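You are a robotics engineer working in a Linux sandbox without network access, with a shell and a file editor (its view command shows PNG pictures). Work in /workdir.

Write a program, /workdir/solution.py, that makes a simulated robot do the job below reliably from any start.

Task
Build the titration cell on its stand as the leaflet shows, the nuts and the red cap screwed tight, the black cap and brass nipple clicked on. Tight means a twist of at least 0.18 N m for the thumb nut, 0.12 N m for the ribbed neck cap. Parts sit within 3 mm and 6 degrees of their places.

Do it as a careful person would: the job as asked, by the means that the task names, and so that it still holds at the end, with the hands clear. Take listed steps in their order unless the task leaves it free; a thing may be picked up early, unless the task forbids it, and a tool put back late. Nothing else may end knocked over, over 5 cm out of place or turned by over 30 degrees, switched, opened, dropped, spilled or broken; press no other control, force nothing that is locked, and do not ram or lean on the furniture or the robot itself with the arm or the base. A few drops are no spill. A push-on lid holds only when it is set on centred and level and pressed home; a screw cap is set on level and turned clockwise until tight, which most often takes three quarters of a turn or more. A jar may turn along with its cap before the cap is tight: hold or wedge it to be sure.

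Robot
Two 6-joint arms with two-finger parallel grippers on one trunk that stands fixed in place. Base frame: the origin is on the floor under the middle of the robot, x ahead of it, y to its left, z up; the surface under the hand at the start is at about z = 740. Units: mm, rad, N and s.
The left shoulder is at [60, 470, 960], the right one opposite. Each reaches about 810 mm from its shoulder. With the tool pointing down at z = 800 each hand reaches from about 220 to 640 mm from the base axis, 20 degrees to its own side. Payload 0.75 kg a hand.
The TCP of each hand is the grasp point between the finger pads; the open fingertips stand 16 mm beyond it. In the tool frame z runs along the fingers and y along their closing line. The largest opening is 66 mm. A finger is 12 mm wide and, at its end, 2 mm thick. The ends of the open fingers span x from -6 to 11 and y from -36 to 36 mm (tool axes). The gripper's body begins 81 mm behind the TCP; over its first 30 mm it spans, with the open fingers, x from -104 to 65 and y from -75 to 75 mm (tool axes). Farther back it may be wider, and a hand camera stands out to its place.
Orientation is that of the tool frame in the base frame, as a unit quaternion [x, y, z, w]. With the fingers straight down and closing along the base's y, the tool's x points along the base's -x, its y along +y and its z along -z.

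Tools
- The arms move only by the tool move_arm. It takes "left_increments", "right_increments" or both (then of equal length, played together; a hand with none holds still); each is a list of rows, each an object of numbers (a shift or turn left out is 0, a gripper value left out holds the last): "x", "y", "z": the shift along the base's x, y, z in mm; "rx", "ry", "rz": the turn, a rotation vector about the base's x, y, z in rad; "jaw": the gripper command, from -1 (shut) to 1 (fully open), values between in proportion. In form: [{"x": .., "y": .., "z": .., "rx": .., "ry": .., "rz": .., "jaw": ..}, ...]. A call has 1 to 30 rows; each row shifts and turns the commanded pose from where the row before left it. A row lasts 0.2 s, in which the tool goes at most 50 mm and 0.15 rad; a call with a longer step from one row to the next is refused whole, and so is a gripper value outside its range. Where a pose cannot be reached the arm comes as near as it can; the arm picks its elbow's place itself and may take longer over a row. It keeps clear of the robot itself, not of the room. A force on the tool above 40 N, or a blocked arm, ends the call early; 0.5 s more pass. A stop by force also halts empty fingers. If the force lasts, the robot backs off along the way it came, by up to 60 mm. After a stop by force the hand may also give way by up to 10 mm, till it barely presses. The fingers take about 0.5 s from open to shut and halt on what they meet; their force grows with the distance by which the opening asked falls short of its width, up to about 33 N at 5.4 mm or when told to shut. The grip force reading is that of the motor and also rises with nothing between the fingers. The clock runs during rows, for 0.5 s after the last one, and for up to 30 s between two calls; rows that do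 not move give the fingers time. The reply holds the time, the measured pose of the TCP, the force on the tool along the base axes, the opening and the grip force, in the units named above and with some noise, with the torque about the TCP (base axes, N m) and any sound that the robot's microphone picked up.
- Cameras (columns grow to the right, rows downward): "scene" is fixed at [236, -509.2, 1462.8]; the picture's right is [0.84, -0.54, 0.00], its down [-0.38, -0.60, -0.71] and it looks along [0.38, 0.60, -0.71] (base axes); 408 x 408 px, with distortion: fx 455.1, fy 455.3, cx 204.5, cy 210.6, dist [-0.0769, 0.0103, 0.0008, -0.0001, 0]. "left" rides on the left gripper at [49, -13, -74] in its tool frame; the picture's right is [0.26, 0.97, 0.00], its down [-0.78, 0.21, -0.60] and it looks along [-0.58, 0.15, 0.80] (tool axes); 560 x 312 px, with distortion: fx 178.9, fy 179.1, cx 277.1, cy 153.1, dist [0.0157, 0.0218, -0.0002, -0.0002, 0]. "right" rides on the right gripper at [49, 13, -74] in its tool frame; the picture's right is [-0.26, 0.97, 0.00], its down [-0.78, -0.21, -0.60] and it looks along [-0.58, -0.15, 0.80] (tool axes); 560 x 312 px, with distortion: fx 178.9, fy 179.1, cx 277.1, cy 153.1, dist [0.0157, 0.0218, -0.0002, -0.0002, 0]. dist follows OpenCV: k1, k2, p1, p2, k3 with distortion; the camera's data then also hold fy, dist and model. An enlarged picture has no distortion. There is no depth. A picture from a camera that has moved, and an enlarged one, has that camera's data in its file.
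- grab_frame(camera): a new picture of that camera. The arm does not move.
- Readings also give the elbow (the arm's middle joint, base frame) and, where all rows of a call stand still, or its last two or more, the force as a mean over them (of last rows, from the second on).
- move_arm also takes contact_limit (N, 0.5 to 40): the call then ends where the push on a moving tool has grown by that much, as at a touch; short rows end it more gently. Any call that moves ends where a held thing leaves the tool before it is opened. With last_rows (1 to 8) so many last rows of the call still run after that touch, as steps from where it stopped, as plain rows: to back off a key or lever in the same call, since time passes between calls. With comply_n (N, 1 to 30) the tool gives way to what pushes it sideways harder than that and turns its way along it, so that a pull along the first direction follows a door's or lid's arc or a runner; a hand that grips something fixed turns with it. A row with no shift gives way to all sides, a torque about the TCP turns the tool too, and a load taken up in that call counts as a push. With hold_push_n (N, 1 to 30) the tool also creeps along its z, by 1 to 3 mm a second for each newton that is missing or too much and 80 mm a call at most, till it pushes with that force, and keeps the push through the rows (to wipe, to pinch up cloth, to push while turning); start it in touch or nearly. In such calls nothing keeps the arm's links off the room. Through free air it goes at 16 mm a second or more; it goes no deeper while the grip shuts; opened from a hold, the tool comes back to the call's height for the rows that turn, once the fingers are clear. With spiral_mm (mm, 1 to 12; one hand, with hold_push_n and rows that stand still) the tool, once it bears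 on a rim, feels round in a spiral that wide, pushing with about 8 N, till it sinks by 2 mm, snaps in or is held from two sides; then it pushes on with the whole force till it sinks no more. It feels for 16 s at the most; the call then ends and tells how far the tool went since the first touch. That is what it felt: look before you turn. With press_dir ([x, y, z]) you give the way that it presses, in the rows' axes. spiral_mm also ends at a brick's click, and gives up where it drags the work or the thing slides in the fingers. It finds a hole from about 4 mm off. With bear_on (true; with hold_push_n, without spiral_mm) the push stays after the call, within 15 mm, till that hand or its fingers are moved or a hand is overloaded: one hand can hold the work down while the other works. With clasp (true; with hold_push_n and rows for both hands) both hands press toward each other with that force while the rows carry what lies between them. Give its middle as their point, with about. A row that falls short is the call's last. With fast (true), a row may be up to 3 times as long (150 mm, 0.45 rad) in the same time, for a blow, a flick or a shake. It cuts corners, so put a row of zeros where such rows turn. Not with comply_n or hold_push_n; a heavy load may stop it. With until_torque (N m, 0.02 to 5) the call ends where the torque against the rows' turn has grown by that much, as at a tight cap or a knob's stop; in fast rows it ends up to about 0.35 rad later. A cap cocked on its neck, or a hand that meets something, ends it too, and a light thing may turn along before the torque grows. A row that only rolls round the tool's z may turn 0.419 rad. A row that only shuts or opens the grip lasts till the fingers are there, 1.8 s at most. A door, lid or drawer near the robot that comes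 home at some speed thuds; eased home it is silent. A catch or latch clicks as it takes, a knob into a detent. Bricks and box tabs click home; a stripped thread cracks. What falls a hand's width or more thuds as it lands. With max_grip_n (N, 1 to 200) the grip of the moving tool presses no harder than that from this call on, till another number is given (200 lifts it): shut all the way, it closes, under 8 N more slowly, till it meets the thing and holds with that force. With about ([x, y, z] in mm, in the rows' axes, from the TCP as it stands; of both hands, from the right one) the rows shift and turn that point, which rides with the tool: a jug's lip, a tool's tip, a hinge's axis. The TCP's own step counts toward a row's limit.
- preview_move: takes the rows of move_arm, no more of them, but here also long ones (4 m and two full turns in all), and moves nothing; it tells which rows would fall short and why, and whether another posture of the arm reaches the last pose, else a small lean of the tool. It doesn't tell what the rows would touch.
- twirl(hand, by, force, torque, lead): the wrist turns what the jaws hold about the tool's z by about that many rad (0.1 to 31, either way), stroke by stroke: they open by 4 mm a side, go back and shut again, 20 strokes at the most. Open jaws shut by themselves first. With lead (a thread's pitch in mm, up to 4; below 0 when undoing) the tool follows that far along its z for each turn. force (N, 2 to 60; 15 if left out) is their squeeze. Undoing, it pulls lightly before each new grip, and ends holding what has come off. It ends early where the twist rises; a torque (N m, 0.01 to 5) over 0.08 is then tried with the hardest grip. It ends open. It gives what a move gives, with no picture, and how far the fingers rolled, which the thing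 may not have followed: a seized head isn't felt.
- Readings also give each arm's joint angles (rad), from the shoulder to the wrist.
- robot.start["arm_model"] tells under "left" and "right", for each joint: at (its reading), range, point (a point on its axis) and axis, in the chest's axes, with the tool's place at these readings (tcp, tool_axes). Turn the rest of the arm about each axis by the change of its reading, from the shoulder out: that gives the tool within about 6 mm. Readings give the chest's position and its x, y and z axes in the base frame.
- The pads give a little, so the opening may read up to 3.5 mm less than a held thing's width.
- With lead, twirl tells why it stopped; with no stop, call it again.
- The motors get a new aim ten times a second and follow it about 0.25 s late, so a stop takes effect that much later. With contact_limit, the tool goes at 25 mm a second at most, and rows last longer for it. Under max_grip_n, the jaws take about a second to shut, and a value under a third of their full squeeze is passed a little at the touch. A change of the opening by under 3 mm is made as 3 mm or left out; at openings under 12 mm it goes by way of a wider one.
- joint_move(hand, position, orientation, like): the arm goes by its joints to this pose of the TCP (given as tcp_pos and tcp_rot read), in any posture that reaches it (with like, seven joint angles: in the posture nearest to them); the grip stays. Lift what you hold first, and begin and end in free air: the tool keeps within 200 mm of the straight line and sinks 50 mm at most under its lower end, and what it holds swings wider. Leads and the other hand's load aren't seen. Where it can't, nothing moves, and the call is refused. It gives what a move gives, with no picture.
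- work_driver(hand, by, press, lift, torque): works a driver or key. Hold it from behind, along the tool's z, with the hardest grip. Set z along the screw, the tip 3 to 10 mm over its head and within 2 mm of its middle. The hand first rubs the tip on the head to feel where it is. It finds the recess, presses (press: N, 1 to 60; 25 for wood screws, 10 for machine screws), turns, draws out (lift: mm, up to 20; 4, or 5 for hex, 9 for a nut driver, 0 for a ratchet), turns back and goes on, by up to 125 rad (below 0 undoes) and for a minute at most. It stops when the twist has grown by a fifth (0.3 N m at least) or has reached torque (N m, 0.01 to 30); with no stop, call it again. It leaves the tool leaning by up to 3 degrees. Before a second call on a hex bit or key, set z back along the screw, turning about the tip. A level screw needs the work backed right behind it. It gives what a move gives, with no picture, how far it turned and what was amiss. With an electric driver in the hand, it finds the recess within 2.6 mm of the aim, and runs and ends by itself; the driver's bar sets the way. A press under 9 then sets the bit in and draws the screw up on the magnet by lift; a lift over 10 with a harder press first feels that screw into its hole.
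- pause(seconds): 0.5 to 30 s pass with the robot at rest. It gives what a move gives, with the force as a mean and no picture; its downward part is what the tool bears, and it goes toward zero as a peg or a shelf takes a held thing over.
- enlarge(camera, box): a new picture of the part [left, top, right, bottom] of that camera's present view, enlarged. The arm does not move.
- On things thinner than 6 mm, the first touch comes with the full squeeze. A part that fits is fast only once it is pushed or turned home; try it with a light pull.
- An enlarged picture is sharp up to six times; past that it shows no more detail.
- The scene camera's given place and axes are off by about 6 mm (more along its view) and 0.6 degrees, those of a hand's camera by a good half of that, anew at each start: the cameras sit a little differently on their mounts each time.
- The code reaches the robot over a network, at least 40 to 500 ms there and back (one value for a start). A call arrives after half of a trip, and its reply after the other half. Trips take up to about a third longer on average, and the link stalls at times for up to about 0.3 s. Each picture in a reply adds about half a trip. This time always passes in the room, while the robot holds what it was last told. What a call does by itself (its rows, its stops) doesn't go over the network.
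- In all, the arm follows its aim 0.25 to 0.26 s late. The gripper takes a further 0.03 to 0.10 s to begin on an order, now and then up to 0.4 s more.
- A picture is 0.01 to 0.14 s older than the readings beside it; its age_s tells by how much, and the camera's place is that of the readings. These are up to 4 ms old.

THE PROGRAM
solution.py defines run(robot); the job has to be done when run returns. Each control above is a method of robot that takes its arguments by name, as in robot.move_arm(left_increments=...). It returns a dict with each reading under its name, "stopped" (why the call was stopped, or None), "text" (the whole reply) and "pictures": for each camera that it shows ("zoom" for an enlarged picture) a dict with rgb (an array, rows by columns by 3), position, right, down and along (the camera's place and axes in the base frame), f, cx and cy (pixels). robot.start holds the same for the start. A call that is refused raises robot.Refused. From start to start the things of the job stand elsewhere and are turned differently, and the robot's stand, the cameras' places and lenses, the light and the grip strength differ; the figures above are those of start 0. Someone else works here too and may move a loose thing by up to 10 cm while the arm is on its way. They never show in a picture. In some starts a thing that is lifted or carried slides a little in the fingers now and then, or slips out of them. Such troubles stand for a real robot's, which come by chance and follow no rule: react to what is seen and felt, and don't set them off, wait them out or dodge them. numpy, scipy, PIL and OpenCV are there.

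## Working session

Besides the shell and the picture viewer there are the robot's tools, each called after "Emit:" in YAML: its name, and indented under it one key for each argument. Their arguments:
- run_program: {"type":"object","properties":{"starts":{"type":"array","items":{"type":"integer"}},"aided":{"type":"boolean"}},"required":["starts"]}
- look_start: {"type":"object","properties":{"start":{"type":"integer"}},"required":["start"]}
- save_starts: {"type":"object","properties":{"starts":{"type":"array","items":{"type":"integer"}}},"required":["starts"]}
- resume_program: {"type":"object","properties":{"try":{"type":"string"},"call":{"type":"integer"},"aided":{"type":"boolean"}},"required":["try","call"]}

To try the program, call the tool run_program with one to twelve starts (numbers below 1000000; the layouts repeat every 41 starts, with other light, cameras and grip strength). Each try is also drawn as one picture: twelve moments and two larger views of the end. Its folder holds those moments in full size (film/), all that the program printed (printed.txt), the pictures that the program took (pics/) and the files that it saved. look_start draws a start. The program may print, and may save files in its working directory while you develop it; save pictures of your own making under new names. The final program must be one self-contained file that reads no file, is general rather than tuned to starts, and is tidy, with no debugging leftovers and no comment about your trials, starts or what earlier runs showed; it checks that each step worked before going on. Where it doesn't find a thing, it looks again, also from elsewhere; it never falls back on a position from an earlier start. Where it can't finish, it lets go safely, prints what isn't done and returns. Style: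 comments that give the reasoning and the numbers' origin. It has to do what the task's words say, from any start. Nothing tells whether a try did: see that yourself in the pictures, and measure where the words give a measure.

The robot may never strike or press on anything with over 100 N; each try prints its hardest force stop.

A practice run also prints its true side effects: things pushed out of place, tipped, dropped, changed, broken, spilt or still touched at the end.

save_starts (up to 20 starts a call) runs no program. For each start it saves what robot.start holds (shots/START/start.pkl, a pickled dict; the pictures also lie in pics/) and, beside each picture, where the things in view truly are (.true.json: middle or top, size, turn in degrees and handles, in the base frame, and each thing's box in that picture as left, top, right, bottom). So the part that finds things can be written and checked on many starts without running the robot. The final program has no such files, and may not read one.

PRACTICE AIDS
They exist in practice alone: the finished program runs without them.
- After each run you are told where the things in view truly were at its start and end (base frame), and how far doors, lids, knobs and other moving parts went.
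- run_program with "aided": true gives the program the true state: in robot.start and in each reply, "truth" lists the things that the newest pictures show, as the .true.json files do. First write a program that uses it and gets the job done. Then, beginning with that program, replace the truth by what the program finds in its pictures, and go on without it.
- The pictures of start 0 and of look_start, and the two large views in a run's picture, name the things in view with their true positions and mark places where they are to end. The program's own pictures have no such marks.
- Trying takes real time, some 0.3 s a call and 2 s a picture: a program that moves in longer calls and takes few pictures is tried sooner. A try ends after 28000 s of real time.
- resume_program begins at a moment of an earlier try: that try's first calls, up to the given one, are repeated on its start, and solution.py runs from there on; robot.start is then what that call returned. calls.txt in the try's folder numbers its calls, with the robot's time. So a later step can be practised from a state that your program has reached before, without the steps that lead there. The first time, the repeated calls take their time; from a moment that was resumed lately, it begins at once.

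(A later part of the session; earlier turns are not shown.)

```bash
cd /workdir; ls; wc -l src/*; cat src/10_geometry.py src/20_parts.py src/30_belief.py
```

```text
dev
pics
runs
shots
solution.py
src
start0
  207 src/10_geometry.py
  153 src/20_parts.py
  136 src/30_belief.py
  245 src/40_arm.py
  276 src/50_vision.py
  181 src/60_bench.py
  133 src/70_find.py
  232 src/80_skills.py
   86 src/82_fasten.py
  193 src/90_job.py
 1842 total
import itertools

import cv2
import numpy as np
from scipy.spatial import ConvexHull
from scipy.spatial.transform import Rotation

EX, EY, EZ = np.eye(3)
DEG = np.pi / 180


class Trouble(Exception):
    """A step cannot be done; the text says what is amiss."""


class Lost(Trouble):
    """A thing is not where it was thought to be."""


# ----------------------------------------------------------------------------
# Geometry. Lengths are in mm and angles in rad; a pose is a pair (p, R).
# ----------------------------------------------------------------------------

def norm(v):
    return np.linalg.norm(v, axis=-1)


def unit(v):
    v = np.asarray(v, float)
    return v / np.maximum(norm(v), 1e-12)[..., None]


def wrap(angle):
    return (angle + np.pi) % (2 * np.pi) - np.pi


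def turn(w):
    """The rotation matrix of a rotation vector."""
    return cv2.Rodrigues(np.asarray(w, float))[0]


def rotvec(R):
    return Rotation.from_matrix(R).as_rotvec()


def ry(angle):
    c, s = np.cos(angle), np.sin(angle)
    return np.array([[c, 0, s], [0, 1, 0], [-s, 0, c]])


def rz(angle):
    c, s = np.cos(angle), np.sin(angle)
    return np.array([[c, -s, 0], [s, c, 0], [0, 0, 1]])


def bearing(v):
    return np.arctan2(v[1], v[0])


def swing(a, b):
    """The shortest rotation that takes the direction a to the direction b."""
    axis = np.cross(a, b)
    return turn(unit(axis) * np.arctan2(norm(axis), np.dot(a, b)))


def lean(R):
    """The angle between a frame's z and its parent's."""
    return np.arccos(np.clip(R[2, 2], -1, 1))


def tool(azimuth, tilt, roll=0.0):
    """A hand pointing down, its fingers then swung out by tilt toward azimuth."""
    return rz(azimuth) @ ry(np.pi - tilt) @ rz(roll)


def twist_map(p, R, about):
    """Takes a small shift and turn of the point p, in the axes R, to the
    shift of the point `about` and the turn, in the base's axes."""
    return np.block([[R, np.cross(R.T, about - p).T], [np.zeros((3, 3)), R]])


class Lathe:
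    """A solid of revolution about z: a closed profile of (radius, height),
    running outward along the bottom, up the outside and back over the top.

    glass: hides nothing.  plain: corners that leave no line in a picture.
    lines: further circles that do.  drawn=False: only blocks views and moves.
    """

    def __init__(self, profile, at=(0, 0, 0), glass=False, plain=(), lines=(), drawn=True):
        self.profile, self.at = np.array(profile, float), np.array(at, float)
        self.glass, self.plain, self.lines, self.drawn = glass, plain, lines, drawn
        self.sides = np.roll(self.profile, -1, 0) - self.profile
        self.radius = self.profile[:, 0].max()
        self.corners = self.at + list(itertools.product(
            (-self.radius, self.radius), (-self.radius, self.radius),
            (self.profile[:, 1].min(), self.profile[:, 1].max())))

    def edges(self, eye, step):
        """Points, tangents and outward normals of its circles and its outline."""
        def ring(r, z, normal, a):
            c, s = np.cos(a), np.sin(a)
            return (np.stack([r * c, r * s, z + 0 * a], 1), np.stack([-s, c, 0 * a], 1),
                    np.stack([normal[0] * c, normal[0] * s, normal[1] + 0 * a], 1))

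        def around(r):
            count = max(12, int(2 * np.pi * r / step))
            return (np.arange(count) + 0.5) * 2 * np.pi / count

        eye = eye - self.at
        normals = unit(self.sides[:, ::-1] * [1, -1])
        found = [ring(r, z, (0.7, 0.7), around(r)) for r, z in self.lines]
        for i, ((r, z), side, normal) in enumerate(zip(self.profile, self.sides, normals)):
            if r > 0 and i not in self.plain:
                found.append(ring(r, z, unit(normal + normals[i - 1]), around(r)))
            # The outline of a cone is the two lines where a ray just grazes it.
            if side[1] > 0.5 * step:
                cos = (r - normal[1] * (eye[2] - z) / normal[0]) / max(norm(eye[:2]), 1e-6)
                count = max(1, int(norm(side) / step))
                k = (np.arange(count) + 0.5) / count
                for sign in (1, -1) if abs(cos) < 1 else ():
                    a = np.full(count, bearing(eye) + sign * np.arccos(cos))
                    P, _, N = ring(r + k * side[0], z + k * side[1], normal, a)
                    found.append((P, ring(0, 0, unit(side), a)[2], N))
        P, T, N = (np.vstack(a) for a in zip(*found))
        return P + self.at, T, N

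    def hides(self, eye, P):
        """Which of the sight lines from the eye to the points it cuts."""
        hidden = np.zeros(len(P), bool)
        o, d = eye - self.at, P - eye
        dd, od, oo = (d[:, :2] ** 2).sum(1) + 1e-9, d[:, :2] @ o[:2], o[:2] @ o[:2]
        near = np.flatnonzero(oo - od * od / dd < self.radius ** 2)
        if self.glass or not len(near):
            return hidden
        dd, od, dz = dd[near], od[near], d[near, 2] + 1e-9
        for (r0, z0), (r1, z1) in zip(self.profile, self.profile + self.sides):
            if abs(z1 - z0) < 1e-6:
                t = (z0 - o[2]) / dz
                rr = oo + 2 * t * od + t * t * dd
                hidden[near] |= (t > 0) & (t < 1) & ((rr - r0 * r0) * (rr - r1 * r1) < 0)
            elif r0 + r1 > 0:
                k = (r1 - r0) / (z1 - z0)
                m = r0 + k * (o[2] - z0)
                a, b = dd - (k * dz) ** 2 + 1e-12, od - m * k * dz
                square = b * b - a * (oo - m * m)
                for sign in (1, -1):
                    t = (sign * np.sqrt(np.maximum(square, 0)) - b) / a
                    z = o[2] + t * dz
                    hidden[near] |= (square > 0) & (t > 0) & (t < 1) & ((z - z0) * (z - z1) < 0)
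        return hidden

    def distance(self, P):
        """From the points to its surface; below zero inside."""
        d = (np.c_[norm((P - self.at)[:, :2]), P[:, 2] - self.at[2]])[:, None] - self.profile
        t = np.clip((d * self.sides).sum(2) / ((self.sides ** 2).sum(1) + 1e-9), 0, 1)
        level = d[..., 1] / (self.sides[:, 1] + 1e-9)
        crossed = (level >= 0) & (level < 1) & (d[..., 0] < level * self.sides[:, 0])
        return norm(d - t[..., None] * self.sides).min(1) * np.where(crossed.sum(1) % 2, -1, 1)


class Hull:
    """The convex solid spanned by some corners. It blocks views and moves."""
    drawn = False

    def __init__(self, corners):
        self.corners = np.array(corners, float)
        self.mesh = ConvexHull(self.corners)
        self.planes = np.unique(self.mesh.equations.round(6), axis=0)

    def hides(self, eye, P):
        rate = (P - eye) @ self.planes[:, :3].T + 1e-9
        t = -(self.planes[:, :3] @ eye + self.planes[:, 3]) / rate
        enter = np.where(rate < 0, t, 0).max(1)
        return np.maximum(enter, 0) < np.where(rate > 0, t, 1).min(1).clip(max=1)

    def distance(self, P):
        return (P @ self.planes[:, :3].T + self.planes[:, 3]).max(1)


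class Block(Hull):
    """A box between two corners. Rounded edges show only as its outline."""

    def __init__(self, low, high, drawn=True, rounding=0.0):
        self.middle, self.half = np.add(high, low) / 2, np.subtract(high, low) / 2
        self.drawn, self.rounding = drawn, rounding
        signs = np.array(list(itertools.product((1, -1), repeat=3)))
        super().__init__(np.vstack([self.middle + signs * (self.half - rounding * (1 - axis))
                                    for axis in np.eye(3)[:3 if rounding else 1]]))

    def edges(self, eye, step):
        found, axes, inner = [(np.zeros((0, 3)),) * 3], np.eye(3), self.half - self.rounding
        for a, s1, s2 in itertools.product(range(3), (1, -1), (1, -1)):
            count = max(1, int(2 * inner[a] / step))
            k = (2 * np.arange(count)[:, None] + 1) / count - 1
            side = s1 * axes[a - 1] + s2 * axes[a - 2]
            at, normal = self.middle + side * inner, 0.7 * side
            if self.rounding:
                normal = unit(np.cross(axes[a], at - eye))
                normal *= np.sign(normal @ side)
            if (normal * side >= 0).all():
                found.append((at + self.rounding * normal + k * axes[a] * inner, axes[a] + 0 * k, normal + 0 * k))
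        return tuple(np.vstack(a) for a in zip(*found))

    def distance(self, P):
        out = abs(P - self.middle) - self.half
        return norm(np.maximum(out, 0)) + np.minimum(out.max(1), 0)


def skin(solid, step):
    """Points about `step` apart on a solid's surface."""
    found = []
    if isinstance(solid, Lathe):
        for corner, side in zip(solid.profile, solid.sides):
            for r, z in np.linspace(corner, corner + side, 2 + int(norm(side) / step))[1:]:
                a = np.linspace(0, 2 * np.pi, 1 + int(2 * np.pi * r / step), endpoint=False)
                found.append(solid.at + np.c_[r * np.cos(a), r * np.sin(a), z + 0 * a])
        return np.vstack(found)
    for triangle in solid.corners[solid.mesh.simplices]:
        n = 1 + int(2 * norm(triangle - triangle[[1, 2, 0]]).max() / step)
        found.append(np.array([(i, j, n - i - j) for i in range(n + 1) for j in range(n + 1 - i)]) / n @ triangle)
    P = np.vstack(found)
    return np.vstack([solid.corners, P[np.unique((P // step).astype(int), axis=0, return_index=True)[1]]])


# ----------------------------------------------------------------------------
# The parts. Their sizes were measured by fitting outlines to enlarged pictures.
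# A part's origin lies on its axis, in the face that bears it when it is fitted.
# ----------------------------------------------------------------------------

TABLE = 740.0


class Grip:
    """Where the fingers take a thing.

    band: the heights between which they may hold it.  width: its thickness there.
    at: the upright line that they close on.  wall: or the radius of a wall round
    that line.
    """

    def __init__(self, band, width, at=(0, 0), wall=0.0):
        self.band, self.width, self.at, self.wall = band, width, at, wall

    def poses(self, azimuth, tilt):
        """The hand in the thing's axes: the fingers' lowest corner at the foot of
        the band, and the middle of the pads (x = 3.5) on the line."""
        low, high = self.band
        middle, R = (low + min(high, low + 16)) / 2, tool(azimuth, tilt)
        deep = 16 - (middle - low - 5 * np.sin(tilt)) / np.cos(tilt)
        # A tilted finger crosses a round wall in a chord, whose middle lies farther back.
        ahead = rz(azimuth)[:, 0] * (high - low) * tilt ** 2 * (self.wall > 0)
        return [(np.array([*self.at, middle]) + ahead - R @ [3.5, y, deep], R) for y in {self.wall, -self.wall}]


class Kind:
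    """What is alike in all things of one sort.

    colour: what catches the eye on it, if anything does.  patch: the middle and
    radius of that, if it is not the whole.  keyed: its turn about z matters.
    """

    def __init__(self, solids, grip=None, colour=None, patch=None, keyed=False):
        self.solids, self.grip, self.colour, self.keyed = solids, grip, colour, keyed
        self.skin = np.vstack([skin(s, 3 + np.ptp(s.corners[:, 0]) / 30) for s in solids])
        self.foot, self.top = self.skin[:, 2].min(), self.skin[:, 2].max()
        self.radius = norm(self.skin[:, :2]).max()
        self.patch = np.array(patch or (0, 0, (self.foot + self.top) / 2, self.radius))


def tube(bore, outside, low, high, **options):
    return Lathe([(bore, low), (outside, low), (outside, high), (bore, high)], **options)


def rod(*outline, **options):
    """A solid through these (radius, height) corners, from the bottom up."""
    return Lathe([(0, outline[0][1]), *outline, (0, outline[-1][1])], **options)


def mark(radius, height, x, y):
    """A circle that shows on a face."""
    return Lathe([(0, height - 0.1), (radius, height), (0, height)], (x, y, 0), glass=True)


# Colours as View.tints measures them against the bench top.
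BLACK, BLUE, BRASS = (0.05, -0.03, -0.42), (-0.19, 0.28, -0.16), (0.27, -0.72, -0.18)
ORANGE, RED, YELLOW = (0.63, -1.0, -0.12), (1.05, 0.0, -0.25), (0.24, -1.22, -0.17)

PORTS = {"green": (-16.5, -16.5), "yellow": (16.5, 16.5), "blue": (-16.5, 16.5)}
NECK = (16.5, -16.5)
POSTS = ((-55, 0), (55, 0))

STAND = Kind([Block((-74.9, -64.8, 0), (74.9, 64.8, 40), rounding=3.8),
              Lathe([(26.53, 40), (33.8, 40), (33.8, 52), (28.45, 52), (26.53, 50)])]
             + [rod((3.95, 40), (3.95, 144.7), (2.8, 147), at=(*at, 0)) for at in POSTS],
             Grip((43, 52), 7.3, wall=30.15), BLACK, (0, 0, 47, 40), keyed=True)
TRAY = Kind([Block((-105.4, -52.4, 0), (110, 47.9, 10))], None, BLUE, (0, 0, 10, 70), keyed=True)
RACK = Kind([Block((-105, -20, 78), (105, 20, 89.7)), Block((-105, -35, 0), (105, 35, 7)),
             Block((-105, -20, 7), (-97, 20, 78)), Block((97, -20, 7), (105, 20, 78))],
            None, YELLOW, (75, 0, 102, 12), keyed=True)      # its patch is the indicator in it
LEAFLET = Kind([Block((0, -211, 0), (3, 211, 303))], keyed=True)

HEAD = Kind([Block((-37, -37, 0), (37, 37, 14)), Block((37, -17, 0), (71, 17, 14)),
             Block((-71, -17, 0), (-37, 17, 14)), tube(5.3, 7.5, 14, 28, at=(*NECK, 0), plain=(0,))]
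            + [mark(4.6, 14, *at) for at in POSTS]
            + [mark(r, 14, *at) for at in PORTS.values() for r in (8.63, 14.45)],
            Grip((16.5, 28), 15.5, at=NECK), YELLOW, (*PORTS["yellow"], 14, 18), keyed=True)
CUP = Kind([Lathe([(0, 0), (25, 0), (25, 16), (33, 28), (33, 74.6), (31, 74.6), (31, 29), (23, 17), (23, 3), (0, 3)],
                  glass=True, plain=(2, 3, 5, 6, 7, 8), lines=[(33, z) for z in (34.5, 46.5, 58.5)])],
           Grip((62, 74.6), 3.5, wall=32))
GASKET = Kind([Lathe([(35.2, -6), (37.4, -6), (37.4, 3.9), (30.2, 3.9), (30.2, 0), (35.2, 0)])],
              Grip((-3.5, 3.9), 7.2, wall=33.8), ORANGE, (0, 0, 0, 45))
SPACER = Kind([Lathe([(4.4, 0), (8.92, 0), (8.92, 79.3), (6.2, 79.3), (4.4, 77)])], Grip((52, 75), 17.8))
STIR_BAR = Kind([rod((2.5, 0), (4.05, 2), (4.05, 23), (2.5, 25), plain=(2, 3))], Grip((8, 22), 8.1))
NUT = Kind([Lathe([(4.3, 0), (8.3, 0), (8.3, 4.9), (13.8, 4.9), (13.8, 15.7), (4.3, 15.7)])],
           Grip((3.5, 15.7), 27.6), BLACK)
SEPTUM = Kind([rod((4.8, -9.6), (4.8, 0), (7.55, 0), (7.55, 5.1))], Grip((0, 5.1), 15.1))
RED_CAP = Kind([Lathe([(8.3, 0), (12.43, 0), (12.43, 19.9), (4.4, 19.9), (4.4, 17), (8.3, 17)])],
               Grip((6, 19.9), 24.8), RED)
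SLEEVE = Kind([Lathe([(5.55, -12.5), (8.2, -12.5), (8.2, 0), (10.44, 0), (10.44, 8.5), (7.3, 8.5), (5.55, 6.5)])],
              Grip((1.5, 8.5), 20.9))
GAS_INLET = Kind([rod((8.86, 0), (8.86, 19.7), (3.96, 19.7), (3.96, 27), (3, 28)),
                  rod((2.5, -74), (2.5, -25), (4.8, -20), (4.8, 0))], Grip((6, 19.7), 17.7))
INDICATOR = Kind([rod((8.9, 0), (8.9, 23.8), (3.96, 23.8), (3.96, 31), (3, 32)),
                  rod((3, -72), (4.8, -70), (4.8, 0), glass=True)], Grip((8, 23.8), 17.8))
GENERATOR = Kind([Lathe([(0, 0), (9.41, 0), (9.41, 27), (6.22, 27), (5.04, 25.8), (5.04, 14), (0, 14)],
                        lines=[(9.41, 13.5)]),
                  rod((3, -74), (4.8, -72), (4.8, 0), glass=True)], Grip((10, 27), 18.8))
NIPPLE = Kind([Lathe([(4.2, 0), (7.48, 0), (7.48, 12.7), (2.9, 12.7), (2.9, 20), (2.2, 25.1), (0, 25.1), (0, 9),
                      (4.2, 9)], plain=(4,), lines=[(7.48, 8.6)])], Grip((3, 12.7), 15), BRASS)
BLACK_CAP = Kind([Lathe([(4.2, 0), (7.97, 0), (7.97, 14.9), (6, 17), (0, 17), (0, 9), (4.2, 9)],
                        lines=[(7.97, 9.2)])], Grip((3.5, 14.9), 15.9), BLACK)
BEAD_TUBE = Kind([rod((4.6, -11), (4.6, 0), (9, 0), (10.5, 2.8), (10.5, 33), (8, 37.2), plain=(4, 5)),
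                  tube(5.5, 8, 37.2, 47.3, glass=True)], Grip((14, 32), 21))
STOPPER = Kind([rod((4.8, -10), (4.8, 0), (7.87, 0), (7.87, 11.2))], Grip((2, 11.2), 15.7))

# The tray's pockets, 55 mm apart and 6 deep, and the rack's holes, 50 mm apart.
POCKETS = {"first sleeve": (SLEEVE, -82.5, -27.5), "second sleeve": (SLEEVE, -27.5, -27.5),
           "third sleeve": (SLEEVE, 27.5, -27.5), "septum": (SEPTUM, 82.5, -27.5),
           "first spacer": (SPACER, -82.5, 27.5), "second spacer": (SPACER, -27.5, 27.5),
           "stir bar": (STIR_BAR, 27.5, 27.5), "stopper": (STOPPER, 82.5, 27.5)}
HOLES = {"gas inlet": (GAS_INLET, -75), "generator": (GENERATOR, -25),
         "bead tube": (BEAD_TUBE, 25), "indicator": (INDICATOR, 75)}
# In the order of the search: what has been found is not taken for something smaller.
LOOSE = {"head": HEAD, "gasket": GASKET, "red cap": RED_CAP, "first nut": NUT, "second nut": NUT,
         "black cap": BLACK_CAP, "nipple": NIPPLE, "cup": CUP}

# The gripper in the tool's axes, carved from pictures of it. A finger's y
# counts from its inner face.
FINGER = Hull([(x, y, z) for z, xs, ys in (
    (16, (-1.5, 8.5), (0, 2)), (0, (-8, 12.5), (0, 8.5)), (-30, (-21, 22), (2, 22)),
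    (-48, (-28, 30), (4, 25.5)), (-70, (-21, 22), (5, 27))) for x in xs for y in ys])
PALM = [Hull([(i * x, j * y, z) for x, y in ((22, 75), (38, 30)) for i in (1, -1) for j in (1, -1)
              for z in (-70, -106)]),
        Block((-38, -32, -200), (38, 32, -106), drawn=False),
        Block((-104, -30, -150), (-38, 30, -92), drawn=False),
        Block((40, -24, -92), (63, 24, -68), drawn=False)]
FINGER_SKIN = np.vstack([(P := skin(FINGER, 2.5))[P[:, 2] > -5], (P := skin(FINGER, 6))[P[:, 2] <= -5]])
PALM_SKIN = np.vstack([skin(solid, 9) for solid in PALM])
LINK = rod((45, -45), (45, 345), drawn=False)


# ----------------------------------------------------------------------------
# What is known, and how well. One Kalman filter holds the errors of the arms'
# readings, of the cameras' mounts and of the place of every thing, so that
# each picture both finds things and calibrates the robot.
# ----------------------------------------------------------------------------

class Belief:
    def __init__(self):
        self.cov = np.zeros((0, 0))
        self.owners = []

    def enlist(self, owner, spread):
        first = len(self.cov)
        owner.belief, owner.states = self, slice(first, first + len(spread))
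        self.cov = np.pad(self.cov, (0, len(spread)))
        self.owners.append(owner)
        self.reset(owner.states, spread)

    def reset(self, states, spread):
        self.fade(states, 0.0, spread)

    def fade(self, states, keep, spread):
        """Keeps a share of what is known of these states; the rest is new chance."""
        self.cov[states] *= keep
        self.cov[:, states] *= keep
        self.cov[states, states] += (1 - keep ** 2) * np.diag(np.square(spread))

    def update(self, A, prior, found, information):
        """The quantities A x, whose covariance was `prior`, came out as
        `found` in a fit that added this much information."""
        gain = np.linalg.solve(prior, A @ self.cov).T
        after = np.linalg.inv(np.linalg.inv(prior) + information)
        change = gain @ found
        self.cov -= gain @ (prior - after) @ gain.T
        self.cov = (self.cov + self.cov.T) / 2
        for owner in self.owners:
            owner.absorb(change[owner.states])


class Frame:
    """A pose in a parent's axes; its six states are a shift and a turn."""

    def __init__(self, belief, parent, p, R, spread):
        self.parent, self.p, self.R = parent, np.array(p, float), np.array(R, float)
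        belief.enlist(self, spread)

    def base(self):
        return self.parent.pose() if self.parent else (np.zeros(3), np.eye(3))

    def pose(self):
        p, R = self.base()
        return p + R @ self.p, R @ self.R

    def point(self, *local):
        p, R = self.pose()
        return p + R @ local

    def jacobian(self, about):
        """How the states shift the point `about` of this frame, and turn it."""
        J = self.parent.jacobian(about) if self.parent else np.zeros((6, len(self.belief.cov)))
        p, R = self.base()
        J[:, self.states] += twist_map(p + R @ self.p, R, about)
        return J

    def absorb(self, change):
        self.p, self.R = self.p + change[:3], turn(change[3:]) @ self.R

    def put(self, parent, p, R, spread):
        self.parent, self.p, self.R = parent, np.array(p, float), np.array(R, float)
        self.belief.reset(self.states, spread)

    def hand_to(self, parent, spread):
        """Stays where it is, but goes with another parent from now on."""
        (p, R), (p0, R0) = self.pose(), parent.pose()
        self.put(parent, (p - p0) @ R0, R0.T @ R, spread)

    def loosen(self, spread):
        self.belief.cov[self.states, self.states] += np.diag(np.square(spread))

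    def supports(self):
        """Itself, what it rests on, and so on down to the bench."""
        return [self] + (self.parent.supports() if self.parent else [])

    def rides_on(self, other):
        return self is other or (self.parent is not None and self.parent.rides_on(other))


class Body:
    """Solids at a pose."""

    def __init__(self, solids, p, R):
        self.solids, self.p, self.R = solids, p, R
        self.corners = np.vstack([s.corners for s in solids]) @ R.T + p
        low, high = self.corners.min(0), self.corners.max(0)
        self.middle, self.size = (low + high) / 2, norm(high - low) / 2

    def moved(self, twist, about):
        W = turn(twist[3:])
        return Body(self.solids, about + W @ (self.p - about) + twist[:3], W @ self.R)

    def local(self, P):
        return (P - self.p) @ self.R

    def edges(self, eye, step):
        found = [s.edges(self.local(eye), step) for s in self.solids if s.drawn]
        P, T, N = (np.vstack(a) @ self.R.T for a in zip(*found))
        return P + self.p, T, N

    def hides(self, eye, P):
        hidden = np.zeros(len(P), bool)
        near = np.flatnonzero(norm(np.cross(unit(P - eye), self.middle - eye)) < self.size)
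        for solid in self.solids if len(near) else ():
            hidden[near] |= solid.hides(self.local(eye), self.local(P[near]))
        return hidden

    def clearance(self, P, far):
        """The least distance to the points, or `far` if that is less."""
        Q = self.local(P[norm(P - self.middle) < self.size + far])
        for solid in self.solids if len(Q) else ():
            near = ((Q > solid.corners.min(0) - far) & (Q < solid.corners.max(0) + far)).all(1)
            if near.any():
                far = min(far, solid.distance(Q[near]).min())
        return far


class Thing(Frame):
    """A thing of the job. Its origin is the middle of its underside."""

    def __init__(self, belief, name, kind):
        super().__init__(belief, None, np.zeros(3), np.eye(3), np.zeros(6))
        self.name, self.kind, self.home = name, kind, None

    def body(self):
        return Body(self.kind.solids, *self.pose())
```

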